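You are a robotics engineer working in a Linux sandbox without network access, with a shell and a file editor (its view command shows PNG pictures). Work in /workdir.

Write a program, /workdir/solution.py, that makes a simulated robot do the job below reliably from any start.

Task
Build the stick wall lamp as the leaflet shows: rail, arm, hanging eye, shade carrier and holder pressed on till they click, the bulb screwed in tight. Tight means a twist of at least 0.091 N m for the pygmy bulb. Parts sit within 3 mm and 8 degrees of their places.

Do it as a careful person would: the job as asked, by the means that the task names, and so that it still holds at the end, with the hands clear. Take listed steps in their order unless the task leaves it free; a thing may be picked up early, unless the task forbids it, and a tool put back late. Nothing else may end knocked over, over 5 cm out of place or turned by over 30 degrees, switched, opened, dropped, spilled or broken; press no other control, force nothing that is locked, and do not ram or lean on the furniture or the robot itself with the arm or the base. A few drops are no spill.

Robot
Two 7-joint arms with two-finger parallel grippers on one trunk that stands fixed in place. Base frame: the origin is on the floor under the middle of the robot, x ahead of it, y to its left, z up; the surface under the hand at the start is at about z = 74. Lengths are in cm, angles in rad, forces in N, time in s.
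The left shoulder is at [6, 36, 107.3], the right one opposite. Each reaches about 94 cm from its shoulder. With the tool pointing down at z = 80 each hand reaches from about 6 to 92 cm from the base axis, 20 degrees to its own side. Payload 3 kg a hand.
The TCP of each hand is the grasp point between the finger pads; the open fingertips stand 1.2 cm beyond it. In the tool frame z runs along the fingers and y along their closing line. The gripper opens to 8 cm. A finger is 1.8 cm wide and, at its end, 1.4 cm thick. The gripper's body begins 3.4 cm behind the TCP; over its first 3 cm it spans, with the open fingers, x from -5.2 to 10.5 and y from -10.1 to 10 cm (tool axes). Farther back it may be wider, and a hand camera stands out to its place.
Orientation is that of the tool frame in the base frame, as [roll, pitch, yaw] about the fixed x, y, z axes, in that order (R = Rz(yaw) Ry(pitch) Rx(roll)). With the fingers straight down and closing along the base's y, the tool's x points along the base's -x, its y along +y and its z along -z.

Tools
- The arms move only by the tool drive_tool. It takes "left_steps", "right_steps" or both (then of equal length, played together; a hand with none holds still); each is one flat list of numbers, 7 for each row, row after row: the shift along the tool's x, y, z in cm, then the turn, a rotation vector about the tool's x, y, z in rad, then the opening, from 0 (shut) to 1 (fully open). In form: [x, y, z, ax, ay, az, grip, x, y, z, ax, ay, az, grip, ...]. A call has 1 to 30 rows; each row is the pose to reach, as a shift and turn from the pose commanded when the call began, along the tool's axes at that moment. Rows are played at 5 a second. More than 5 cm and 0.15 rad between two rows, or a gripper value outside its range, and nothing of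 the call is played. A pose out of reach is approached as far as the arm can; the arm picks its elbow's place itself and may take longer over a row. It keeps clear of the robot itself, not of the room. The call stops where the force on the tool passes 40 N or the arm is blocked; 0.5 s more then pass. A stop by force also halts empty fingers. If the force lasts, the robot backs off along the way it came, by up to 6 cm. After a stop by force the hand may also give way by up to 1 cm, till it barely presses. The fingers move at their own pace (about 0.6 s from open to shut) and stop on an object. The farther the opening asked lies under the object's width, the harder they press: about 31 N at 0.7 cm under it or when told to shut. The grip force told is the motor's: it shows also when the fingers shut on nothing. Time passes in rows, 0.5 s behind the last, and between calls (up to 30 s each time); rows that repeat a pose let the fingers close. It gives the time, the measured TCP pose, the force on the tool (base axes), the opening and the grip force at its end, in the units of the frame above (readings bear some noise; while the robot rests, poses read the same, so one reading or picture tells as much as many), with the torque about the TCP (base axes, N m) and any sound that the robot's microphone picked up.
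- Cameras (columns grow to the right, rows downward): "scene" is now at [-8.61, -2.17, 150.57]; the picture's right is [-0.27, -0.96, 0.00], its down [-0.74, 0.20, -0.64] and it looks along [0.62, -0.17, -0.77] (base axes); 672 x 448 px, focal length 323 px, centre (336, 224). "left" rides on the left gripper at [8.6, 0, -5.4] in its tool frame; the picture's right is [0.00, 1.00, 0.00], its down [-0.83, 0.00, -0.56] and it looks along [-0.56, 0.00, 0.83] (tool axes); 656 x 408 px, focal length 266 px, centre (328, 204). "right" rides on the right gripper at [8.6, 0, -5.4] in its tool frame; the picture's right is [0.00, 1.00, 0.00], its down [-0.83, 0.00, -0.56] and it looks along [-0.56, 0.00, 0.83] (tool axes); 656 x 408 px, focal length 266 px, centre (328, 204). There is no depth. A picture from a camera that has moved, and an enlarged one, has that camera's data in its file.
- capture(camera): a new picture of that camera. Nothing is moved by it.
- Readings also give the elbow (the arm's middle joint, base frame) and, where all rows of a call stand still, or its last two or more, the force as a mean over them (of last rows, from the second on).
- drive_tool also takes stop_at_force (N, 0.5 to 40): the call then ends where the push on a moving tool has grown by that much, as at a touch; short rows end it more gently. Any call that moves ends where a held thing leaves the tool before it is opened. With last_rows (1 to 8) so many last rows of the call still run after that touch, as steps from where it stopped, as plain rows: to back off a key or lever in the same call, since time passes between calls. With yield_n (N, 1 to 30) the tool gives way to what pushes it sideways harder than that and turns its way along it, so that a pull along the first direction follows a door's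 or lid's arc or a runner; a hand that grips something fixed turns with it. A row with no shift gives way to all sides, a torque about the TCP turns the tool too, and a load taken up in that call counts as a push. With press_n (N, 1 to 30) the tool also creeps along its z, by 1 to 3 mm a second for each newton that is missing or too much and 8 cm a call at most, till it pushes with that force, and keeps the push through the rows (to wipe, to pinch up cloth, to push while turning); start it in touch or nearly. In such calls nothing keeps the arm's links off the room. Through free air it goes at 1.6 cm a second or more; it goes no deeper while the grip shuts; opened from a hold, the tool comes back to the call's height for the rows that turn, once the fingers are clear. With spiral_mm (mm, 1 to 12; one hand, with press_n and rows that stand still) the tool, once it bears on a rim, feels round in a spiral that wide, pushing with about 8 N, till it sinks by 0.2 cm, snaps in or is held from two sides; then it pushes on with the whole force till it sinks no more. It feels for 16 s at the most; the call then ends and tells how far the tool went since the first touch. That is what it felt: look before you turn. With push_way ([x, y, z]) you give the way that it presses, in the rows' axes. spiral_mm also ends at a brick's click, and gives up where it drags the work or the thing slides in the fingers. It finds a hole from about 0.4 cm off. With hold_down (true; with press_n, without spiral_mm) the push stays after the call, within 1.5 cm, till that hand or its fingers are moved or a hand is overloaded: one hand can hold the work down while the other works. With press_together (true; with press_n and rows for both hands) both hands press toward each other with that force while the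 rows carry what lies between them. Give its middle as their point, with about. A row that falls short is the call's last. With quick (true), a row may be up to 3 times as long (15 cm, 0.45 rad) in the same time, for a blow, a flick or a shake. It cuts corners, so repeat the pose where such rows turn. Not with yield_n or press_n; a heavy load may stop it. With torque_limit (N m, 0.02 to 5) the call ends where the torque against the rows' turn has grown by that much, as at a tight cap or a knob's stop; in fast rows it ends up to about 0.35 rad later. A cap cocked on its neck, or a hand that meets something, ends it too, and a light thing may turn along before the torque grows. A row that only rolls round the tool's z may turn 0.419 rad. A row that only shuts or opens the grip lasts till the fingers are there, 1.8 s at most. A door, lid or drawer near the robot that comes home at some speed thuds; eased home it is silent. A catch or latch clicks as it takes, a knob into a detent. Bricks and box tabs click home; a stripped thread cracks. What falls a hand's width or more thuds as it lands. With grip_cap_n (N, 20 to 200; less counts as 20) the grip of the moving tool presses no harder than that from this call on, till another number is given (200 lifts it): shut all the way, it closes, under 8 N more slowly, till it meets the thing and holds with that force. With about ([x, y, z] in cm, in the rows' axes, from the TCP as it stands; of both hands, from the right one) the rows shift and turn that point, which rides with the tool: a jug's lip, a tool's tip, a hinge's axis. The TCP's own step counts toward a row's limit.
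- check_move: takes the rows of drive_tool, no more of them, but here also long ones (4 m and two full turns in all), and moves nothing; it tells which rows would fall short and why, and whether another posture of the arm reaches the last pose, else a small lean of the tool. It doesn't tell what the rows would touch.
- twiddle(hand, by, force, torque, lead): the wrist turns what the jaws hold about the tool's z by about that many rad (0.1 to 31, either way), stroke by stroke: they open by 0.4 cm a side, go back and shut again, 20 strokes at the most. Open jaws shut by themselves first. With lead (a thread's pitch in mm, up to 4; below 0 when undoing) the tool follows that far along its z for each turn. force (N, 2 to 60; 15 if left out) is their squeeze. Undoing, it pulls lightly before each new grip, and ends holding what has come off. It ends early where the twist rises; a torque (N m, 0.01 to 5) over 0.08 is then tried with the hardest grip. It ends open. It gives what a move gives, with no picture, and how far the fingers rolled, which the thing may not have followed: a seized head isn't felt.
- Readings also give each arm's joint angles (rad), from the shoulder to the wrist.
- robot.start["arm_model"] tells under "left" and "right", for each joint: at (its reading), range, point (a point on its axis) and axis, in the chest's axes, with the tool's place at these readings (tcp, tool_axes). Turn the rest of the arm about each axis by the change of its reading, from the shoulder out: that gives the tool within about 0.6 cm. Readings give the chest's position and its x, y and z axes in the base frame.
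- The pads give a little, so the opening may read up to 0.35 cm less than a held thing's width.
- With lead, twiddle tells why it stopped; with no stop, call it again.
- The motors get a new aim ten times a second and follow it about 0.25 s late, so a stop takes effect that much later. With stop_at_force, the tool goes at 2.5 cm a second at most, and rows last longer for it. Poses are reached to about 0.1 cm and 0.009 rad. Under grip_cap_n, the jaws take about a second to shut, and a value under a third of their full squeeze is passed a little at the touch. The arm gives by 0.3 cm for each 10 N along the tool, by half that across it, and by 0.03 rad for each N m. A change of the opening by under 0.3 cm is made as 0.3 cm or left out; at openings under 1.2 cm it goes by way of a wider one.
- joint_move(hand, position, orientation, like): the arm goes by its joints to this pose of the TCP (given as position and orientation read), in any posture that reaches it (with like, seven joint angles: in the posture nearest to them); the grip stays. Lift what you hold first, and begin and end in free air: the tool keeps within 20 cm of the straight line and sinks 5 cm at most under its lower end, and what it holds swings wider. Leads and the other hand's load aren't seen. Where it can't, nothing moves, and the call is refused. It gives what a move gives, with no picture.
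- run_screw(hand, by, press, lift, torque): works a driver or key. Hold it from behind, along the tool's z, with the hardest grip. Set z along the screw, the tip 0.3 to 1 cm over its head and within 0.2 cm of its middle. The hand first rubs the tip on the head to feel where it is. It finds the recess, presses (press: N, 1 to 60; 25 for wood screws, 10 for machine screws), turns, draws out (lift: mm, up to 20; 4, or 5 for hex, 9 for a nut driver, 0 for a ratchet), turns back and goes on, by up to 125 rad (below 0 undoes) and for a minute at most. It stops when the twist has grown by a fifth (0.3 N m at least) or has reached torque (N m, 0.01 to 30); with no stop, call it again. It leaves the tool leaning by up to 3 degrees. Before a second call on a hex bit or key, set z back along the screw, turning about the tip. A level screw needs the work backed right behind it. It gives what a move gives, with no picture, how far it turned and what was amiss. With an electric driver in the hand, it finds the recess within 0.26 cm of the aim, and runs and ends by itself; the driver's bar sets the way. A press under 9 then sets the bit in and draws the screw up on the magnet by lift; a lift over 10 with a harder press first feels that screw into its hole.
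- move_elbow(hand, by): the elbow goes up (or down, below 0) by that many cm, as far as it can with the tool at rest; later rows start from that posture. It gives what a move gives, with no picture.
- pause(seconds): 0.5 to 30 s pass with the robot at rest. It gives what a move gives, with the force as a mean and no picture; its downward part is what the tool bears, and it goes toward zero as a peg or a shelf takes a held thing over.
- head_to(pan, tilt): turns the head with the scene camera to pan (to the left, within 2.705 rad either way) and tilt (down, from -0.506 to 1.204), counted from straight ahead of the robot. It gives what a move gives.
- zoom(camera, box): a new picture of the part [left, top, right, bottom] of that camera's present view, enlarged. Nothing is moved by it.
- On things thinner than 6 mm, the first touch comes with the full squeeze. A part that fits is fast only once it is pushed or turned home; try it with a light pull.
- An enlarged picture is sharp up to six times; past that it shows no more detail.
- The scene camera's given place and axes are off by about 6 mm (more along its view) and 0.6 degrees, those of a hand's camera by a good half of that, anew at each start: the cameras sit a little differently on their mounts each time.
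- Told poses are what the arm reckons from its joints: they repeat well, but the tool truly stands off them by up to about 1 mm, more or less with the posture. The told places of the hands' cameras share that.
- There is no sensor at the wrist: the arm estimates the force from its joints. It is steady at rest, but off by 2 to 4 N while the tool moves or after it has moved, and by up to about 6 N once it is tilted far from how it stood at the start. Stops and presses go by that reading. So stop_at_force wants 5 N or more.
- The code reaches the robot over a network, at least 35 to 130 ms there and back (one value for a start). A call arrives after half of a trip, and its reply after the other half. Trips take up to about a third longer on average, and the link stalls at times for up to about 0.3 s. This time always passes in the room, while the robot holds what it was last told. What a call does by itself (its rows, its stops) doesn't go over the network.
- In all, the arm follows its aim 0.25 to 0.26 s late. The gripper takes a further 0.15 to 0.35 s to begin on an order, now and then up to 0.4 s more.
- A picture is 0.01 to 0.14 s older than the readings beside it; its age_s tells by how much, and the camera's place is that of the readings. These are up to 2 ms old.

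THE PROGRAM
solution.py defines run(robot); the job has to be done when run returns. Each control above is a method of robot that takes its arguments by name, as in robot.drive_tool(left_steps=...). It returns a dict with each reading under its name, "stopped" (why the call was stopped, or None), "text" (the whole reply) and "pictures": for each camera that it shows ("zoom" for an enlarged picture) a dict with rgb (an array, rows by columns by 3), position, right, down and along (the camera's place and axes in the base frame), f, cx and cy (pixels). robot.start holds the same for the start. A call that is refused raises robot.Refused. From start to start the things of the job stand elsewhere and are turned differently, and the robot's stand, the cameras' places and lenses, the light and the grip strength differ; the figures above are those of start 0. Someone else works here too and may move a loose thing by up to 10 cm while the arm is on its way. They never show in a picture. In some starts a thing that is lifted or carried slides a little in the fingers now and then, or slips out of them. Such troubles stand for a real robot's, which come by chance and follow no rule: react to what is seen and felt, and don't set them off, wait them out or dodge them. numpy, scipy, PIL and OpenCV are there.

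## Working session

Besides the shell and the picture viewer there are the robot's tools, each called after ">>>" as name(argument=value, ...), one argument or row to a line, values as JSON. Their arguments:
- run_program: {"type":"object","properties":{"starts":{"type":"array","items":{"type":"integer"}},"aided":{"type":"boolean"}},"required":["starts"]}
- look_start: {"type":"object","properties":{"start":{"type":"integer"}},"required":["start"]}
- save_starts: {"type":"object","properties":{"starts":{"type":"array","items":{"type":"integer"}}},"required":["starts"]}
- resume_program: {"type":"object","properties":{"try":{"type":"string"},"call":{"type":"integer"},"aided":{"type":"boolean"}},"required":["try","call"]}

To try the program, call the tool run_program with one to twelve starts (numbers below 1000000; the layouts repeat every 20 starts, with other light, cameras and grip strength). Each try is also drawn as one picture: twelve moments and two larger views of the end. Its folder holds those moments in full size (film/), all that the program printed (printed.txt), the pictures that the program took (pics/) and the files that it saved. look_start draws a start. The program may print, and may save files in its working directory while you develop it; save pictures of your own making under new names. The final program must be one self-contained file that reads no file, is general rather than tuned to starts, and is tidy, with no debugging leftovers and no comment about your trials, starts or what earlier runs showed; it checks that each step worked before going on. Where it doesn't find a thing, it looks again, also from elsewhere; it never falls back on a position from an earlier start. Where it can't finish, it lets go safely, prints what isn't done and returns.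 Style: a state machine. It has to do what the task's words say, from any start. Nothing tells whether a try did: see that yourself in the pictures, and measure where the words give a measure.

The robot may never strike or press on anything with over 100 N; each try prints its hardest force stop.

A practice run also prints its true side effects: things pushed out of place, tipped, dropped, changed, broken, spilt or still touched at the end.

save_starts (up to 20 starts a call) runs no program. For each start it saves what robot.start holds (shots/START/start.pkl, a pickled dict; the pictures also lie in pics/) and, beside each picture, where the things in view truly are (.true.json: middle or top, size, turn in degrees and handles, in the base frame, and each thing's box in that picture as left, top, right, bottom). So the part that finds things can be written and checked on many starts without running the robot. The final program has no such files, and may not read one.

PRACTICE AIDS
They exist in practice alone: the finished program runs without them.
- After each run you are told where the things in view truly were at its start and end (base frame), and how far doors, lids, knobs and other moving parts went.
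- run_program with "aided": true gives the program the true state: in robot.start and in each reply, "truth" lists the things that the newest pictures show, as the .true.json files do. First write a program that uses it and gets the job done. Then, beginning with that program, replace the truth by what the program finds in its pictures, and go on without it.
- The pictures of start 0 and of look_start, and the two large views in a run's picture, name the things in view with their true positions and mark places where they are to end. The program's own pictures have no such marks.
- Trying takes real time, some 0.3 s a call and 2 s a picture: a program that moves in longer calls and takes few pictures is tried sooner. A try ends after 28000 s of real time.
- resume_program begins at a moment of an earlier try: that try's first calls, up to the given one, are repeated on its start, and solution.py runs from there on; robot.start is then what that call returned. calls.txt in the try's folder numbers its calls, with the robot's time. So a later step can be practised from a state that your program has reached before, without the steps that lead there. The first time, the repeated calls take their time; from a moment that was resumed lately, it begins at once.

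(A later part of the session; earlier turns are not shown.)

```bash
cd /workdir && awk '/===== arm 668/,/===== hanging/' runs/046_start47/printed.txt | cut -c1-220 | head -120
```

```text
===== arm 668.8
plan left c2.1 lean 0.00 sw 0.95 w 1.82 at [0.  0.  1.2] -> right c0.1 lean 0.00 sw 0.97 w 1.82 at [0.  0.  9.8] [ 9.2 -7.9 21.7  0.9  1.4  1.1]
sight [ 0.095 -0.024  0.    -0.    -0.     0.013] 0.71/52
at [-0.038 -0.002 -0.001  0.001  0.002 -0.002] False 9.386654437540335
gap 1.78 for 1.82
hand over [ 0.072 -0.098 -0.134 -0.002 -0.003 -0.   ] 0.65/98
hand over [-0.006  0.045  0.026  0.001 -0.005  0.001] 0.66/108
gap 1.81 for 1.82
measure: slid [-0.16  -0.    -0.109  0.002  0.011  0.   ] sup 0.66/61 lamp [ 0.051  2.012  0.062  0.    -0.    -0.001] sup 0.70/141
off [ 0.074  0.022  7.535 -0.004  0.011 -0.   ]
in [ 0.     0.059  0.115  0.004  0.003 -0.   ] [1.9, -3.1, -0.3] 1
press False [ 0.041  0.038  0.126  0.006  0.003 -0.   ] [-0.4, -4.1, 14.3] 1
press False [ 0.081 -0.02   0.115  0.001  0.003 -0.   ] [0.4, -3.2, 18.8] 1
press False [ 0.109 -0.06   0.106 -0.003 -0.001  0.002] [-0.3, -2.7, 23.4] 1
press False [ 0.149 -0.11   0.087 -0.004 -0.004  0.001] [-0.4, -1.5, 29.9] 1
press True [ 0.148 -0.11  -0.153 -0.004 -0.007  0.002] [1.3, -1.3, 4.7] 1
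measure: slid [-0.062  0.004 -0.17  -0.005  0.034  0.   ] sup 0.66/108 lamp [ 0.053  2.02   0.047  0.     0.001 -0.003] sup 0.72/81
off [-0.105 -0.075  0.016  0.006  0.034  0.005]
in [ 0.008  0.066  0.087  0.002  0.003 -0.003] [2.1, -2.1, 0.2] 1
press False [ 0.018  0.045  0.017  0.004  0.003 -0.003] [0.2, -3.3, 13.2] 1
press False [ 0.03   0.006  0.007  0.004  0.005 -0.002] [-0.8, -3.8, 18.0] 1
press False [ 0.066 -0.023  0.008 -0.001 -0.002 -0.001] [-0.9, -4.1, 24.7] 1
press False [ 0.126 -0.072 -0.022 -0.002 -0.002 -0.001] [-1.3, -3.7, 28.8] 1
press False [ 0.213 -0.1   -0.07  -0.006 -0.008 -0.002] [-1.4, -2.2, 31.6] 1
press True [ 0.025 -0.053 -0.321 -0.003 -0.004 -0.001] [0.8, -2.9, 2.4] 1
measure: slid [ 0.094  0.007 -0.178 -0.     0.012  0.001] sup 0.64/112 lamp [-0.052  2.033  0.037 -0.001  0.001 -0.005] sup 0.73/80
off [-0.23  -0.018 -0.14  -0.004  0.009  0.001]
in [-0.044 -0.038  0.061  0.001  0.003  0.003] [1.7, -2.5, 1.3] 1
press False [-0.042 -0.018 -0.03  -0.002  0.006  0.003] [1.3, -4.1, 8.6] 1
press False [ 0.048 -0.017 -0.15  -0.002  0.006  0.005] [1.0, -4.7, 13.3] 1
press False [ 0.087 -0.016 -0.159 -0.003  0.004  0.005] [0.8, -4.2, 17.0] 1
press False [ 0.105 -0.037 -0.169 -0.002  0.001  0.005] [-0.3, -2.8, 23.4] 1
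press False [ 0.133 -0.085 -0.169 -0.004 -0.003  0.005] [-0.7, -1.8, 27.3] 1
press True [ 0.14  -0.064 -0.418 -0.005 -0.006  0.008] [1.6, -2.7, 5.1] 1
measure: slid [ 0.033  0.079 -0.237 -0.002 -0.023 -0.   ] sup 0.63/112 lamp [-0.16   1.99   0.036  0.001  0.001 -0.005] sup 0.71/81
off [ 0.22  -0.029 -0.188  0.009 -0.021  0.   ]
in [-0.02   0.043 -0.193  0.003  0.002 -0.002] [1.8, -1.0, 4.0] 1
press False [-0.018  0.043 -0.193  0.003  0.004 -0.002] [0.6, -2.0, 10.2] 1
press False [ 0.012  0.013 -0.203  0.003  0.004 -0.002] [0.0, -2.8, 14.9] 1
press False [ 0.02  -0.005 -0.213  0.001  0.002 -0.002] [-0.5, -3.2, 21.0] 1
press False [ 0.099 -0.053 -0.223 -0.001 -0.    -0.002] [-0.7, -3.6, 25.5] 1
press False [ 0.136 -0.102 -0.233 -0.001 -0.003 -0.   ] [-1.2, -3.0, 29.7] 1
press False [ 0.153 -0.11  -0.242 -0.004 -0.007 -0.   ] [-1.1, -2.1, 36.5] 1
measure: slid [ 0.008 -0.042  0.084 -0.007  0.045 -0.   ] sup 0.61/110 lamp [-0.048  2.093  0.048 -0.     0.001 -0.004] sup 0.72/83
off [-0.147  0.018 -0.305  0.002  0.038 -0.001]
in [ 0.001 -0.004 -0.179  0.002 -0.    -0.002] [0.4, -2.0, 1.9] 1
press False [-0.056 -0.024 -0.239  0.002  0.003 -0.002] [-0.4, -4.7, 7.2] 1
press False [-0.017 -0.032 -0.309  0.     0.002 -0.003] [1.4, -4.1, 10.8] 1
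press False [ 0.004 -0.032 -0.319  0.     0.003 -0.003] [0.5, -5.1, 17.5] 1
press False [ 0.046 -0.021 -0.329  0.     0.005 -0.003] [-0.3, -5.8, 22.7] 1
press False [ 0.073 -0.029 -0.329 -0.003  0.002 -0.002] [0.5, -5.4, 26.1] 1
press False [ 0.101 -0.029 -0.339 -0.003 -0.    -0.001] [-0.6, -4.6, 33.4] 1
measure: slid [-0.038 -0.029 -0.238  0.    -0.004 -0.001] sup 0.64/111 lamp [-0.117  2.086  0.034  0.001  0.001 -0.008] sup 0.73/83
off [ 0.102 -0.05  -0.053 -0.002 -0.005  0.004]
in [ 0.112 -0.011 -0.033 -0.002 -0.005 -0.004] [0.7, -2.5, 1.8] 1
press False [ 0.034 -0.005 -0.063  0.001 -0.003 -0.005] [0.4, -4.1, 8.9] 1
press False [ 0.052 -0.025 -0.073  0.001 -0.005 -0.005] [-1.3, -3.6, 16.1] 1
press False [ 0.046 -0.05  -0.083 -0.003 -0.001 -0.005] [-0.1, -4.6, 18.8] 1
press False [ 0.058 -0.043 -0.083 -0.    -0.    -0.005] [-1.2, -5.6, 26.1] 1
press False [ 0.085 -0.063 -0.093 -0.    -0.003 -0.005] [-1.8, -4.3, 30.0] 1
press False [ 0.075 -0.078 -0.103 -0.004 -0.002 -0.004] [-1.4, -5.5, 36.3] 1
measure: slid [-0.024 -0.015 -0.053  0.002 -0.004  0.   ] sup 0.66/108 lamp [-0.067  2.136  0.045  0.     0.001 -0.008] sup 0.73/84
off [ 0.083 -0.036 -0.032 -0.006  0.002 -0.005]
in [-0.073 -0.073 -0.002 -0.001  0.005  0.002] [1.4, -1.3, 1.7] 1
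press False [-0.032 -0.059 -0.042 -0.004  0.006  0.003] [1.9, -2.8, 10.8] 1
press False [-0.022 -0.069 -0.032 -0.004  0.006  0.003] [1.3, -3.8, 15.7] 1
press False [-0.013 -0.079 -0.042 -0.004  0.005  0.004] [0.3, -2.9, 20.0] 1
press False [ 0.008 -0.1   -0.042 -0.003  0.005  0.004] [-1.0, -4.0, 27.2] 1
press False [ 0.034 -0.096 -0.052 -0.006  0.002  0.004] [0.3, -3.4, 31.3] 1
press True [-0.035 -0.035 -0.022  0.001  0.003  0.002] [0.5, -1.8, 4.4] 1
Setback: the arm does not go in
   CHANGE call 556 forked arm [46.7, 1.8, 105.5] 89.0 179 was [46.7, 1.8, 89.0] 89.0 179
   CHANGE call 557 forked arm [49.8, -33.1, 105.5] 34.0 175 was [46.7, 1.8, 105.5] 89.0 179
calib left 4 [44.582 -1.969 75.859 -0.     0.001 -1.573] [ 0.087 -0.242 -0.443 -0.002  0.003  0.004] 1.108042343637809
search: lamp [ 0.05   2.167 -0.011  0.    -0.004 -0.007] 0.63
measure: slid [-0.022 -0.047 -0.09   0.003  0.018  0.   ] sup 0.64/63 lamp [ 0.09   2.164  0.067 -0.    -0.    -0.007] sup 0.70/138
off [-0.118 -0.089  7.404 -0.005  0.021 -0.005]
in [-0.003 -0.033  0.054  0.001  0.002 -0.004] [2.0, -2.1, 0.7] 1
press False [-0.    -0.044  0.034  0.002  0.004 -0.004] [-0.4, -4.3, 13.1] 1
press False [ 0.025 -0.059  0.034 -0.002  0.    -0.002] [-0.3, -3.6, 17.1] 1
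press False [ 0.02  -0.071  0.024 -0.     0.004 -0.004] [-1.6, -4.9, 24.5] 1
press False [ 0.052 -0.085  0.025 -0.005 -0.002 -0.003] [-0.5, -4.0, 28.4] 1
press False [ 0.065 -0.105  0.014 -0.005  0.    -0.003] [-1.6, -5.3, 35.4] 1
measure: slid [ 0.019  0.094 -0.01   0.001 -0.002  0.001] sup 0.66/112 lamp [ 0.042  2.143  0.037  0.001  0.    -0.009] sup 0.74/81
off [ 0.011 -0.013  0.079 -0.003 -0.003 -0.001]
in [-0.006 -0.062  0.099 -0.003 -0.001  0.008] [1.4, -3.3, 1.6] 1
press False [ 0.008 -0.083  0.089 -0.002  0.002  0.008] [-0.5, -5.1, 13.1] 1
press False [ 0.028 -0.091  0.069 -0.003  0.002  0.008] [-0.4, -6.5, 19.9] 1
press False [ 0.027 -0.096  0.069 -0.007  0.001  0.008] [1.0, -5.8, 24.1] 1
press False [ 0.057 -0.106  0.059 -0.007  0.001  0.008] [0.3, -6.8, 31.1] 1
press False [ 0.085 -0.126  0.059 -0.007 -0.001  0.008] [-0.2, -5.8, 35.1] 1
measure: slid [-0.017 -0.004  0.102  0.001  0.001  0.   ] sup 0.63/113 lamp [-0.015  2.176  0.052  0.     0.001 -0.009] sup 0.74/81
off [ 0.063 -0.099 -0.038 -0.004 -0.001  0.008]
in [ 0.042  0.05  -0.018  0.005 -0.001 -0.002] [1.4, -1.5, 1.1] 1
press False [ 0.04   0.03  -0.027  0.005 -0.003 -0.   ] [-0.4, -1.9, 10.3] 1
press False [ 0.042  0.021 -0.038  0.003 -0.001 -0.   ] [0.3, -3.7, 16.6] 1
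press False [ 0.065  0.001 -0.038  0.005  0.001 -0.   ] [-1.8, -5.0, 21.9] 1
press False [ 0.073  0.001 -0.038  0.003 -0.001 -0.   ] [-0.6, -4.7, 25.5] 1
press False [ 0.093 -0.028 -0.048  0.003 -0.001 -0.   ] [-1.6, -5.5, 32.7] 1
press True [ 0.118 -0.017  0.032  0.004  0.003 -0.002] [1.3, -4.3, 6.3] 1
measure: slid [ 0.043 -0.023 -0.018 -0.001 -0.009  0.   ] sup 0.64/113 lamp [-0.014  2.214  0.031  0.001  0.    -0.012] sup 0.73/84
off [ 0.166  0.009  0.071  0.006 -0.004  0.   ]
in [0.013 0.012 0.16  0.001 0.003 0.   ] [1.0, -2.0, 0.3] 1
press False [-0.01  -0.001  0.     0.003  0.     0.   ] [-0.3, -1.9, 10.3] 1
press False [-0.009 -0.027  0.    -0.     0.001 -0.   ] [0.0, -2.3, 16.3] 1
press False [-0.006 -0.037 -0.01  -0.     0.003 -0.   ] [-1.1, -4.3, 21.6] 1
press False [ 0.014 -0.058 -0.02   0.001  0.003  0.   ] [-2.4, -5.2, 28.9] 1
press False [ 0.014 -0.084 -0.04  -0.002  0.003 -0.   ] [-1.4, -5.7, 32.8] 1
   CHANGE call 629 triangle brace [48.5, 3.8, 79.7] -91.0 8 was [45.4, 4.0, 79.7] -90.0 0
press True [-0.06  -0.159 -0.     0.001  0.007 -0.002] [0.5, -3.7, 6.0] 1
measure: slid [-0.001 -0.014 -0.038  0.002  0.007  0.   ] sup 0.67/107 lamp [ 0.133  2.232  0.041  0.     0.001 -0.012] sup 0.68/84
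off [ 0.037 -0.179  0.025 -0.002  0.015 -0.001]
in [ 0.045 -0.071  0.026 -0.002 -0.002 -0.001] [1.6, -2.8, 1.1] 1
press False [ 0.056 -0.078  0.016 -0.004 -0.001 -0.001] [0.3, -4.0, 12.2] 1
press False [ 0.064 -0.08   0.006 -0.003 -0.003 -0.001] [-0.1, -4.2, 15.7] 1
press False [ 0.066 -0.099  0.006 -0.003 -0.001 -0.001] [-1.3, -5.4, 22.5] 1
press False [ 0.073 -0.115  0.006 -0.007 -0.004 -0.001] [-0.2, -3.4, 26.6] 1
press False [ 0.103 -0.124 -0.004 -0.007 -0.004 -0.001] [-1.3, -4.5, 33.4] 1
measure: slid [ 0.006  0.029  0.152 -0.003  0.009  0.   ] sup 0.66/112 lamp [ 0.077  2.248  0.014  0.     0.001 -0.013] sup 0.70/81
off [-0.015 -0.056 -0.109 -0.004  0.002 -0.   ]
```

```bash
cd /workdir && cat src/b_models.py
```

```text
# ---------------------------------------------------------------------------- shapes

def box(x0, x1, y0, y1, z0, z1):
    return lattice((x0, x1), (y0, y1), (z0, z1)).astype(float)


def square(half, z0, z1):
    return box(-half, half, -half, half, z0, z1)


def arc(a, b, radius, start=0.0, end=2 * PI, n=33):
    t = np.linspace(start, end, n)
    return np.c_[a + radius * np.cos(t), b + radius * np.sin(t)]


def level(outline, z):
    return np.c_[np.asarray(outline, float), np.full(len(outline), z)]


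def frame(x, half, z):
    return level([(x - half, -half), (x + half, -half), (x + half, half), (x - half, half),
                  (x - half, -half)], z)


def lathe(profile, x=0.0, n=32):
    return np.vstack([level(arc(x, 0, r, n=n + 1)[:-1], z) for r, z in profile])


def slab(outline, y0, y1):
    """An outline in the xz plane, drawn out along y."""
    return np.array([(x, y, z) for x, z in outline for y in (y0, y1)], float)


def stick(a, b, y0, y1, radius=0.475):
    """A lolly stick with round ends about the points a and b of the xz plane."""
    t = np.arctan2(b[1] - a[1], b[0] - a[0])
    return slab(np.vstack([arc(*b, radius, t - PI / 2, t + PI / 2, 11),
                           arc(*a, radius, t + PI / 2, t + 3 * PI / 2, 11)]), y0, y1)


class Shape:
    """A union of convex solids, with the points on its edges that a camera can pick out.

    Marks are further lines on its surface, blanks are solids whose edges do not show, and
    glass hides nothing."""

    def __init__(self, solids=(), marks=(), blanks=(), glass=(), step=0.15):
        self.source = (solids, marks, blanks, glass)
        self.hulls = hulls = [ConvexHull(s) for s in (*glass, *solids, *blanks)]
        self.corners = [h.points[h.vertices] for h in hulls]
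        self.planes = [np.unique(h.equations.round(5), axis=0) for h in hulls]
        self.opaque = self.planes[len(glass):]
        self.lows, self.highs = np.array([(h.min_bound, h.max_bound) for h in hulls]).transpose(1, 0, 2)
        self.low, self.high = self.lows.min(0), self.highs.max(0)
        self.middle = (self.low + self.high) / 2
        self.radius = np.linalg.norm(np.vstack(self.corners) - self.middle, axis=1).max()
        rows = [np.zeros((0, 13))]
        for k, hull in enumerate(hulls[:len(glass) + len(solids)]):
            edges = np.vstack([self._samples(*e, step) for e in self._edges(hull)])
            at, n1, n2 = edges[:, :3], edges[:, 6:9], edges[:, 9:12]
            filled = sum(self.holds(at + 0.02 * unit(way), skip=k).astype(int)
                         for way in (n1 - n2, n2 - n1, n1 + n2))
            rows.append(edges[filled % 2 == 0])
        for line in marks:
            rows += [self._samples(a, b, np.zeros(3), np.zeros(3), step)
                     for a, b in zip(line[:-1], line[1:])]
        rows = np.vstack(rows)
        self.at, self.along, self.n1, self.n2 = (rows[:, i:i + 3] for i in (0, 3, 6, 9))
        self.length = rows[:, 12]
        self.sharp = (self.n1 * self.n2).sum(1) < 0.85

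    def bounds(self, margin=0.0):
        return box(*np.c_[self.low - margin, self.high + margin].ravel())

    @staticmethod
    def _edges(hull):
        for i, j in itertools.product(range(len(hull.simplices)), range(3)):
            other = hull.neighbors[i, j]
            n1, n2 = hull.equations[i, :3], hull.equations[other, :3]
            if other > i and n1 @ n2 < 0.9999:
                yield (*hull.points[np.delete(hull.simplices[i], j)], n1, n2)

    @staticmethod
    def _samples(a, b, n1, n2, step):
        length = np.linalg.norm(b - a)
        n = max(1, round(length / step))
        at = a + np.outer((np.arange(n) + 0.5) / n, b - a)
        return np.c_[at, np.tile(np.r_[unit(b - a), n1, n2, length / n], (n, 1))]

    @cached_property
    def wire(self):
        """Points along the edges of all its solids."""
        lines = [np.linspace(a, b, 2 + min(50, int(np.linalg.norm(b - a) / 0.4)))
                 for hull in self.hulls for a, b, _, _ in self._edges(hull)]
        points = np.vstack(self.corners + lines)
        return points[np.unique((points / 0.25).round(), axis=0, return_index=True)[1]]

    def _distance(self, points, k):
        far = np.linalg.norm(np.maximum(np.maximum(self.lows[k] - points, points - self.highs[k]), 0), axis=1)
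        near = (points @ self.planes[k][:, :3].T + self.planes[k][:, 3]).max(1)
        return np.where(far > 0, np.maximum(far, near), near)

    def distance(self, points, skip=None):
        """A lower bound of the distance to the surface; below zero inside."""
        return np.min([np.full(len(points), np.inf) if k == skip else self._distance(points, k)
                       for k in range(len(self.hulls))], axis=0)

    def nearest(self, points, limit):
        """The least distance of the points, or the limit if that is less."""
        def about(low, high):
            return points[((points > low - limit) & (points < high + limit)).all(1)]

        points = about(self.low, self.high)
        if len(points):
            for k in np.nonzero(((self.lows - limit < points.max(0)) & (self.highs + limit > points.min(0))).all(1))[0]:
                limit = self._distance(about(self.lows[k], self.highs[k]), k).min(initial=limit)
        return limit

    def holds(self, points, skip=None):
        return self.distance(points, skip) < 0

    def hides(self, points, eye):
        """Which of the points this shape hides from the eye."""
        rays = eye - points
        first = 0.04 / np.linalg.norm(rays, axis=1)
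        hidden = np.zeros(len(points), bool)
        for planes in self.opaque:
            height = points @ planes[:, :3].T + planes[:, 3] + 0.012
            rate = rays @ planes[:, :3].T
            t = -height / np.where(np.abs(rate) < 1e-9, 1e-9, rate)
            enter = np.maximum(np.where(rate <= -1e-9, t, -np.inf).max(1), first)
            leave = np.minimum(np.where(rate > -1e-9, t, np.inf).min(1), 1.0)
            hidden |= enter < leave
        return hidden

    def outline(self, eye):
        """Indices of the creases and contours that face the eye."""
        rays = eye - self.at
        a, b = (rays * self.n1).sum(1), (rays * self.n2).sum(1)
        return np.nonzero(np.where(self.sharp, np.maximum(a, b) >= 0, a * b < 0))[0]


def plate_shape():
    def wall(x0, x1, inner, outer):
        lip = inner + 0.13 * np.sign(outer - inner)
        return np.vstack([box(x0, x1, inner, outer, 0.6, 1.07), box(x0, x1, lip, outer, 1.2, 1.2)])

    solids = [lathe([(0.25, 0.6), (0.25, 1.3), (0.14, 1.45)], x, 16) for x in (-5.8, 3.2)]
    solids.append(np.vstack([square(0.25, 0.6, 1.35), square(0.13, 1.5, 1.5)]) + (-9.8, 0, 0))
    for side in (1, -1):
        solids += [wall(-8.85, -3.11, 1.43 * side, 1.76 * side),
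                   wall(-8.85, -4.65, 0.96 * side, 0.62 * side),
                   box(-8.85, -8.54, 0.96 * side, 1.43 * side, 0.6, 1.19),
                   box(-3.46, -3.11, 1.05 * side, 1.43 * side, 0.6, 1.19)]
    ends = [level([(x, -5.1), (x, 5.1)], 0.6) for x in (-10.65, 10.65)]
    return Shape(solids, ends, [box(-10.65, 10.65, -5.55, 5.55, 0, 0.6)])


def rail_shape(*stand):
    left = np.vstack([arc(-5.225, 0.475, 0.475, PI / 2, 3 * PI / 2, 11),
                      [(-3.21, 0), (-3.21, 0.85), (-3.31, 0.95)]])
    right = np.vstack([arc(5.225, 0.475, 0.475, -PI / 2, PI / 2, 11),
                       [(-2.19, 0), (-2.19, 0.85), (-2.09, 0.95)]])
    holes = [frame(x, 0.29, z) for x in (-4.5, 4.5) for z in (0, 0.95)]
    return Shape([slab(left, -0.5, 0.5), slab(right, -0.5, 0.5), box(-3.21, -2.19, -0.5, 0.5, 0, 0.65), *stand],
                 holes)


def brace_shape(*stand):
    return Shape([box(-2.5, 2.5, -0.19, 0.19, 0, 0.95), box(1.55, 2.5, -0.19, 0.19, 0.95, 5.8),
                  stick((-1.84, 0.8), (1.97, 6.0), -0.19, 0.19, 0.465), *stand])


def arm_shape(*stand):
    leg = np.vstack([arc(0, 0.475, 0.475, PI, 2 * PI, 11), [(0.475, 10.6), (-0.475, 10.6)]])
    tenon = np.vstack([box(-0.475, 0.475, -0.5, 0.5, 0.6, 11.68), box(-0.35, 0.35, -0.5, 0.5, 11.79, 11.79)])
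    return Shape([slab(leg, 0.54, 0.93), slab(leg, -0.54, -0.93), tenon, *stand])


def eye_shape(*stand):
    ring = [level(arc(-2.05, 0, r, 0.45, 2 * PI - 0.45), 0.11) for r in (0.93, 0.72)]
    return Shape([square(0.59, 0, 1.18), box(-1.25, -0.59, -0.39, 0.39, 0, 0.2), *stand],
                 [frame(0, 0.29, 1.18), frame(0, 0.29, 0), *ring],
                 [lathe([(0.9, 0.05), (0.9, 0.1)], -2.05, 12)], step=0.08)


def carrier_shape(*stand):
    ring = lathe([(2.44, 1.64), (2.44, 2.35), (2.2, 2.65)])
    return Shape([square(0.93, 0, 1.24), square(2.89, 1.24, 1.64), ring, *stand], [frame(0, 1.04, 2.65)])


def holder_shape(*stand):
    barrel = lathe([(1.5, 0.9), (1.5, 4.22), (1.4, 4.3)])
    return Shape([square(0.9, 0, 0.9), barrel, *stand], [level(arc(0, 0, 0.9), 4.3)])


def bulb_shape(*stand):
    thread = lathe([(0.28, 0), (0.66, 0.5), (0.66, 1.6)], n=24)
    cap = lathe([(0.66, 1.6), (0.78, 1.85), (0.78, 2.3)], n=24)
    glass = lathe([(0.72, 2.3), (1.0, 3.0), (1.22, 3.7), (1.28, 4.5), (1.16, 5.3), (0.85, 5.9),
                   (0.38, 6.32), (0.05, 6.43)], n=24)
    return Shape([thread, cap, *stand], glass=[glass])


def shade_shape(*stand):
    slat = stick((0, 0.47), (0, 10.92), 2.62, 2.8, 0.47)
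    return Shape([*(apply(flat(0, 0, 0, k * PI / 8), slat) for k in range(16)), *stand], step=0.3)


def palm_boxes():
    """The palm, camera and wrist in the tool frame."""
    sizes = [(-2.3, 2.3, -10.1, 10.1, -11, -3.4), (-5.2, -2.3, -1.8, 1.8, -8.4, -4.4),
             (2.3, 8.0, -1.5, 1.5, -10.0, -6.5), (7.4, 11.0, -1.5, 1.5, -8.5, -4.9),
             (-4.5, 4.5, -4.5, 4.5, -29, -11), (-3, 3, -9, -4.5, -15, -11)]
    return [box(*size) for size in sizes]


def finger_boxes(gap):
    return [box(-half, half, side * gap / 2, side * (gap / 2 + thick), z0, z1)
            for side in (1, -1) for half, thick, z0, z1 in ((0.92, 1.42, -0.8, 1.2), (1.1, 2.3, -3.4, -0.8))]


PALM = Shape(blanks=palm_boxes())


@lru_cache(64)
def fingers_shape(gap):
    return Shape(blanks=finger_boxes(gap))


@lru_cache(64)
def hand_shape(gap):
    return Shape(blanks=palm_boxes() + finger_boxes(gap))


@dataclass(eq=False)
class Kind:
    """What is known of a part beforehand.  Its own frame has its origin in the middle of its foot."""
    name: str
    build: object            # makes its shape
    stand: tuple = ()        # solids of the stand that it is kept on
    stand_z: float = 0.0     # height of its foot when on the stand
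    turns: int = 1           # it is the same after this share of a full turn
    headings: int = 1        # headings that its rough outline does not tell apart
    sides: int = 2           # directions from which the fingers can close on it to fit it
    grips: tuple = ()        # where they do so, the best place first
    width: float = 0.0       # their gap on it
    lean: float = 0.45       # how far they may lean
    room: float = 1.0        # how much farther they open on each side
    squeeze: float = 200     # limit of the grip force
    entry: float = 0.0       # its way from the first possible touch to its place
    hover: float = 1.0       # how far over that touch it is brought in
    clicks: bool = False
    sight: float = 3.0       # radius of the region about its foot that shows the fit
    rests: tuple = ()        # its directions that may point up once it has fallen
    pinches: tuple = ()      # ways to hold it then: middle, closing line (None across a round axis) and gap

    def __post_init__(self):
        self.shape = self.build()
        self.stored = self.build(*self.stand) if self.stand else self.shape
        self.round = self.sides > 4


PLATE = Kind("back plate", plate_shape)
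RAIL = Kind(
    "rail", rail_shape, [box(x - 0.3, x + 0.3, -1.2, 1.2, -0.8, 0) for x in (-3.2, 3.2)], 0.8, headings=2,
    grips=[(0, 0, 1.45), (0, 0, 1.7), (1.4, 0, 1.45), (2.6, 0, 1.45)], width=0.95, entry=0.85, clicks=True, sight=6.0,
    rests=(Z, -Z, Y, -Y), pinches=[((x, 0, 0.475), line, 0.93) for x in (-4.6, -1, 1, 3, 4.6) for line in (Y, Z)])
BRACE = Kind(
    "brace", brace_shape, [box(-2.96, 2.96, -0.62, 0.62, 0, 0.8)], headings=2,
    grips=[(1.6, 0, 6.0), (-0.4, 0, 3.4)], width=0.35, lean=0.9, room=0.42, entry=0.6, sight=4.0,
    rests=(Y, -Y, Z, -X, (0.81, 0, -0.59), (0, 0.4, 0.92), (0, -0.4, 0.92)),
    pinches=[((0, 0, 0.5), X, 4.95), ((1.97, 0, 3.23), Z, 6.42), ((0.72, 0, 1.3), (0.807, 0, -0.591), 4.38),
             ((-1.6, 0, 0.8), Y, 0.35), ((2.0, 0, 0.6), Y, 0.35), ((1.8, 0, 5.4), Y, 0.35)])
ARM = Kind(
    "arm", arm_shape, [box(-1.1, 1.1, -1.57, 1.57, 0, 2.4)], turns=2,
    grips=[(0, 0, 9.8)], width=1.82, entry=6.45, clicks=True, sight=7.0, rests=(X, Y, Z, -Z),
    pinches=[((0, 0, z), line, gap) for z in (1.2, 3.5, 6, 9.5) for line, gap in ((Y, 1.82), (X, 0.91))])
EYE = Kind(
    "hanging eye", eye_shape, [square(0.21, 0, 0.7)], headings=10,
    grips=[(-0.25, 0, 1.55), (0.1, 0, 1.8)], width=1.12, room=0.7, entry=0.9, clicks=True, rests=(Z, -Z, Y, -Y, -X),
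    pinches=[((0, 0, 0.6), Y, 1.12), ((0, 0, 0.6), Z, 1.12), ((-2.1, 0, 0.1), Y, 1.8), ((-2.3, 0, 0.1), Z, 0.17)])
CARRIER = Kind(
    "shade carrier", carrier_shape, [square(0.45, 0, 1.0)], turns=4, sides=4,
    grips=[(0, 0, 1.8), (0, 0, 2.2)], width=5.71, lean=0.75, entry=1.2, clicks=True, sight=4.5,
    rests=(Z, -Z, (0.54, 0, 0.84), X),
    pinches=[((0, 0, z), line, gap) for z, gap in ((1.44, 5.71), (0.6, 1.82)) for line in (X, Y)])
HOLDER = Kind(
    "holder", holder_shape, [square(1.65, -0.1, 0.9)], 0.1, turns=4, sides=16,
    grips=[(0, 0, 3.3), (0, 0, 3.9)], width=2.9, lean=1.05, entry=0.95, clicks=True, sight=4.0, rests=(Z, -Z, X, X + Y),
    pinches=[((0, 0, 1.5), None, 2.9), ((0, 0, 3.3), None, 2.9), ((0, 0, 0.4), X, 1.76), ((0, 0, 0.4), Y, 1.76)])
BULB = Kind(
    "bulb", bulb_shape, [lathe([(1.5, 0), (1.5, 1.7)], n=24)], turns=16, sides=16,
    grips=[(0, 0, 4.4)], width=2.45, lean=0, squeeze=20, entry=1.65, rests=(Z, (0.99, 0, 0.156)),
    pinches=[((0, 0, 1.5), None, 1.42), ((0, 0, 4.4), None, 2.45)])
SHADE = Kind(
    "shade", shade_shape, [lathe([(2.25, 0), (2.25, 0.6)])], turns=16, sides=16,
    grips=[(0, 0, 9.6)], width=5.6, squeeze=20, entry=1.0, hover=9.3, sight=5.0, rests=(Z, X),
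    pinches=[((0, 0, z), None, 5.6) for z in (1.8, 5.7, 9.6)])

# The leaflet's steps: each part with its place on the back plate.
STEPS = [(RAIL, (-1.3, 0, 0.6)), (BRACE, (-6.0, 1.2, 0.6)), (BRACE, (-6.0, -1.2, 0.6)),
         (ARM, (-4.0, 0, 0.65)), (EYE, (-9.8, 0, 0.6)), (CARRIER, (-4.0, 0, 11.25)),
         (HOLDER, (-4.0, 0, 12.95)), (BULB, (-4.0, 0, 15.6)), (SHADE, (-4.0, 0, 12.89))]
```

```bash
cd /workdir && cat src/d_scene.py src/d_fallen.py
```

```text
# ---------------------------------------------------------------------------- what is known of the work

# The room that the leaning leaflet may take up, wherever it stands.
LEAFLET = Shape(blanks=[np.vstack([box(-60, 60, 0, 40, -2, -2), box(-60, 60, 8.4, 40, 26, 26)])])


@dataclass(eq=False)
class Item:
    """A part that lies about, on its stand or not."""
    kind: Kind
    pose: np.ndarray
    stored: bool

    def body(self):
        return Body(self.kind.stored if self.stored else self.kind.shape, self.pose)

    def fitted(self, views, reach, fixed=()):
        return fit_level(views, self.body().shape, self.pose, reach, min(0.4, PI / self.kind.turns), fixed)


@dataclass(eq=False)
class Scene:
    plate: np.ndarray = None                       # the pose of the back plate
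    lamp: Shape = PLATE.shape                      # the plate with all that is on it
    placed: dict = field(default_factory=dict)     # for the steps that are done, the part's pose on the plate
    items: list = field(default_factory=list)
    stands: list = field(default_factory=list)     # the stands that are empty
    background: np.ndarray = 0.0                   # what looked odd while all parts were on their stands
    last_seen: np.ndarray = field(default_factory=lambda: np.zeros(3))

    @property
    def undone(self):
        return [step for step in range(len(STEPS)) if step not in self.placed]

    @property
    def kind(self):
        return STEPS[self.undone[0]][0]

    @property
    def home(self):
        return self.plate @ pose(STEPS[self.undone[0]][1])

    def homes(self):
        return [self.home @ flat(0, 0, 0, 2 * PI * k / self.kind.turns) for k in range(self.kind.turns)]

    def nearest_home(self, at):
        return min(self.homes(), key=lambda home: apart(home, at)[1])

    def built(self, steps):
        """The plate with the parts of these steps.  Braces may lean, so their edges are left out."""
        groups = [list(group) for group in PLATE.shape.source]
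        for step in steps:
            kind = STEPS[step][0]
            more = [[apply(self.placed[step], solid) for solid in group] for group in kind.shape.source]
            for group, added in zip(groups, ([], [], more[0], []) if kind is BRACE else more):
                group += added
        return Shape(*groups)

    def note(self, step, at):
        """Notes where a step's part sits on the plate, or with None that it does not."""
        self.placed = {k: m for k, m in {**self.placed, step: at}.items() if m is not None}
        self.lamp = self.built(self.placed)

    def lacks(self, kind):
        """Whether a part of this kind is neither on the lamp nor known to lie about."""
        return sum(STEPS[step][0] is kind for step in self.undone) > sum(item.kind is kind for item in self.items)

    def remove(self, item):
        self.items.remove(item)
        self.last_seen = item.pose[:3, 3]
        if item.stored:
            self.stands.append(Body(Shape(blanks=item.kind.stand), item.pose))

    def bodies(self, but=None):
        bodies = [item.body() for item in self.items if item is not but] + self.stands
        if but is not None and but.stored:
            bodies.append(Body(Shape(blanks=but.kind.stand), but.pose))
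        return bodies + ([] if self.plate is None else [Body(self.lamp, self.plate)])

    def obstacles(self, but=None):
        """The bodies with the board, the table and the leaflet, which stands behind the board and all parts."""
        behind = max([BOARD[1] + 1, *(apply(item.pose, item.kind.shape.wire)[:, 1].max() + 1 for item in self.items)])
        return [Body(GROUND, np.eye(4)), Body(LEAFLET, flat(0, behind)), *self.bodies(but)]

    def fit_lamp(self, views, reach, about, fixed=(), shape=None):
        """The lamp's best fit to the views, which show it about the given point, and farther off if need be."""
        level = flat(*self.plate[:2, 3], 0, yaw_of(self.plate))
        lamp = Body(shape or self.lamp, level, (1, 1, 0.1, 0.003, 0.003, 0.2), pose(about))
        best = locate(views, lamp, (reach, reach, 0, 0, 0, reach / 8), fixed)
        if best.support < CLEAR:
            best = max(best, locate(views, lamp, (1.5, 1.5, 0, 0, 0, 0.15), fixed), key=lambda fit: fit.evidence)
        return best

    def fit_region(self):
        """Points that bound what has to be seen to fit the present part."""
        r = self.kind.sight
        return apply(self.home, box(-4, 3, -2, 2, 0, 11) if self.kind is ARM else box(-r, r, -r / 2, r / 2, -1, 3.5))


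def clearance(shape, at, bodies, limit):
    """How far a shape at a pose keeps from the bodies, up to a limit; zero or less if it meets one."""
    for body in bodies:
        there = inverse(body.pose) @ at
        if np.linalg.norm(apply(there, shape.middle) - body.shape.middle) < shape.radius + body.shape.radius + limit:
            limit = body.shape.nearest(apply(there, shape.wire), limit)
            if limit > 0:
                limit = shape.nearest(apply(inverse(there), body.shape.wire), limit)
            if limit <= 0:
                break
    return limit
# ---------------------------------------------------------------------------- parts that lie any way up

FREE_PLAY = (1, 1, 1, 0.3, 0.3, 0.3)


def oddness(views, bodies, plate):
    """Points on the board, the plate and the table, and a map of where something shows that is none of the bodies."""
    xs, ys = span(BOARD[0] + 14, 0.4), span(BOARD[1] + 12, 0.4)
    points = lattice(xs, ys, [0.0])
    outside = (np.abs(points[:, :2]) - BOARD).max(1)
    off_plate = (np.abs(apply(inverse(plate), points)[:, :2]) - PLATE.shape.high[:2]).max(1)
    points[:, 2] = np.select([outside > 0, off_plate < 0], [-BOARD_THICKNESS, 0.6], 0)
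    slab = [apply(plate, PLATE.shape.source[2][0])]
    solids = [apply(body.pose, c) for body in bodies for c in body.shape.corners if np.ptp(c[:, 1]) < 10]
    total, count = np.zeros(len(points)), np.zeros(len(points))
    for view in views:
        def at(image, shift=(0, 0, 0)):
            grid = view.project(points + shift)[0].reshape(len(xs), -1, 2)
            return view.sample(image.astype(np.float32), grid).ravel()

        pixels, depth = view.project(points)
        known = view.shows(pixels) & (depth > 3) & (depth < 50) & (at(view.covered(solids, 3)) < 0.5)
        for blocker in view.blockers:
            known &= ~blocker.shape.hides(*(apply(inverse(blocker.pose), p) for p in (points, view.camera[:3, 3])))
        light = np.log(cv2.GaussianBlur(view.rgb.mean(2), (0, 0), 0.8) + 20)
        along, across = (np.abs(at(light, 0.2 * way) - at(light, -0.2 * way)) for way in (plate[:3, 1], plate[:3, 0]))
        bare = (outside < -0.4) & (at(view.covered(slab, 3)) < 0.5)
        odd = np.select([bare, off_plate < -0.7, outside > 2.0],
                        [1 - at(view.green(), 0.3 * Z), np.clip(along / 0.12 - 0.3, 0, 1),
                         0.7 * np.clip(np.hypot(along, across) / 0.15 - 0.3, 0, 1)], np.nan)
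        known &= ~np.isnan(odd)
        total[known] += odd[known]
        count[known] += 1
    return points, ndimage.gaussian_filter((total / np.maximum(count, 2)).reshape(len(xs), -1), 1.0) ** 2


def odd_spots(points, odd, radius, near, keep=5):
    """The places where a thing of this size is most likely, if it was last seen near a point."""
    merit = ndimage.gaussian_filter(odd, radius).ravel()
    merit *= (points[:, 1] < BOARD[1] + 7) / (1 + (np.linalg.norm(points[:, :2] - near[:2], axis=1) / 20) ** 2)
    picture_of('odd', odd)
    spots = []
    for _ in range(keep):
        spots.append(points[merit.argmax()])
        merit[np.linalg.norm(points - spots[-1], axis=1) < max(4.0, radius)] = 0
    return spots


def best_twin(views, body, fixed):
    """The best fit among the poses in which the body fills nearly the same box."""
    shape = body.shape
    size, middle = shape.high - shape.low, pose(shape.middle)
    trials = [Body(shape, body.pose @ middle @ pose(turn=turn.as_rotvec()) @ inverse(middle), FREE_PLAY)
              for turn in Rotation.create_group("O") if np.abs(np.abs(turn.apply(size)) - size).max() < 0.2]
    for trial in trials:
        refine(views, [trial], fixed, (0.2, 0.12, 0.08, 0.05))
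    return max(trials, key=lambda trial: trial.evidence)


def overlaps(body, others):
    """Whether the body would sink into the ground, lie inside other things or be one of them.

    Empty stands may take it in."""
    shape = body.shape
    core = apply(body.pose, [(c + 2 * corners.mean(0)) / 3 for corners in shape.corners for c in corners])
    inside = np.zeros(len(core), bool)
    for other in others:
        if len(other.shape.at):
            inside |= other.shape.distance(apply(inverse(other.pose), core)) < -0.05
            offset = apply(other.pose, other.shape.middle) - apply(body.pose, shape.middle)
            inside |= abs(other.shape.radius - shape.radius) < 0.5 and np.linalg.norm(offset) < 1.5
    return inside.mean() > 0.3 or GROUND.nearest(apply(body.pose, shape.wire), 0.1) < -0.4


def find_fallen(views, kind, spot, reach, fixed):
    """The best fit of a part that lies about a spot: its place and turn first, then its height and lean.

    Seen from above, the place does not hang on the height; a part that stands shows better from the sides."""
    def steepness(view):
        eye = view.camera[:3, 3]
        hidden = any(b.shape.hides(*(apply(inverse(b.pose), p) for p in ([spot + 3 * Z], eye)))[0] for b in fixed)
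        return unit(eye - spot)[2] - hidden

    shape, top = kind.shape, max(views, key=steepness)
    outlines = []
    for up in kind.rests:
        rest = aligning(up, Z) @ pose(-shape.middle)
        rest = raised(rest, -apply(rest, np.vstack(shape.corners))[:, 2].min())
        stands = apply(rest, shape.wire)[:, 2].max() > 4
        for some, heights, slack in [([top], [0], 0.2), (views, [0, 0.5], 0.25)][:2 if stands else 1]:
            shifts = lattice(span(reach, 1.25 * slack), span(reach, 1.25 * slack), heights, *[[0]] * 3)
            found = []
            for yaw in np.linspace(0, 2 * PI, int(2.6 * shape.radius / slack), endpoint=False):
                found += search(some, Body(shape, flat(*spot, yaw) @ rest, axes=pose(spot)), shifts, slack, keep=2)
            outlines += sorted(found, key=lambda outline: -outline[0])[:12]
    step = 0.4 / shape.radius
    leans = lattice([0], [0], span(1.25, 0.25), span(0.4, step), span(0.4, step), [0])
    starts = []
    for _, at in outlines:
        middle = apply(at, shape.middle)
        sight = pose(middle) @ aligning(Z, top.camera[:3, 3] - middle)
        starts += search(views, Body(shape, at, axes=sight), leans, 0.2, fixed, keep=1)
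    fits = [Body(shape, at, FREE_PLAY) for _, at in sorted(starts, key=lambda start: -start[0])]
    fits = [fit for fit in fits if not overlaps(fit, fixed)][:16]
    for fit in fits:
        refine(views, [fit], fixed, (0.35, 0.25, 0.15, 0.1, 0.06))
    fits = sorted((fit for fit in fits if not overlaps(fit, fixed)), key=lambda fit: -fit.evidence)[:4]
    fits += [locate(views, fit, (0.3,) * 3 + (0.45 / shape.radius,) * 3, fixed) for fit in fits]
    return max((fit for fit in fits if not overlaps(fit, fixed)), key=lambda fit: fit.evidence, default=None)
```

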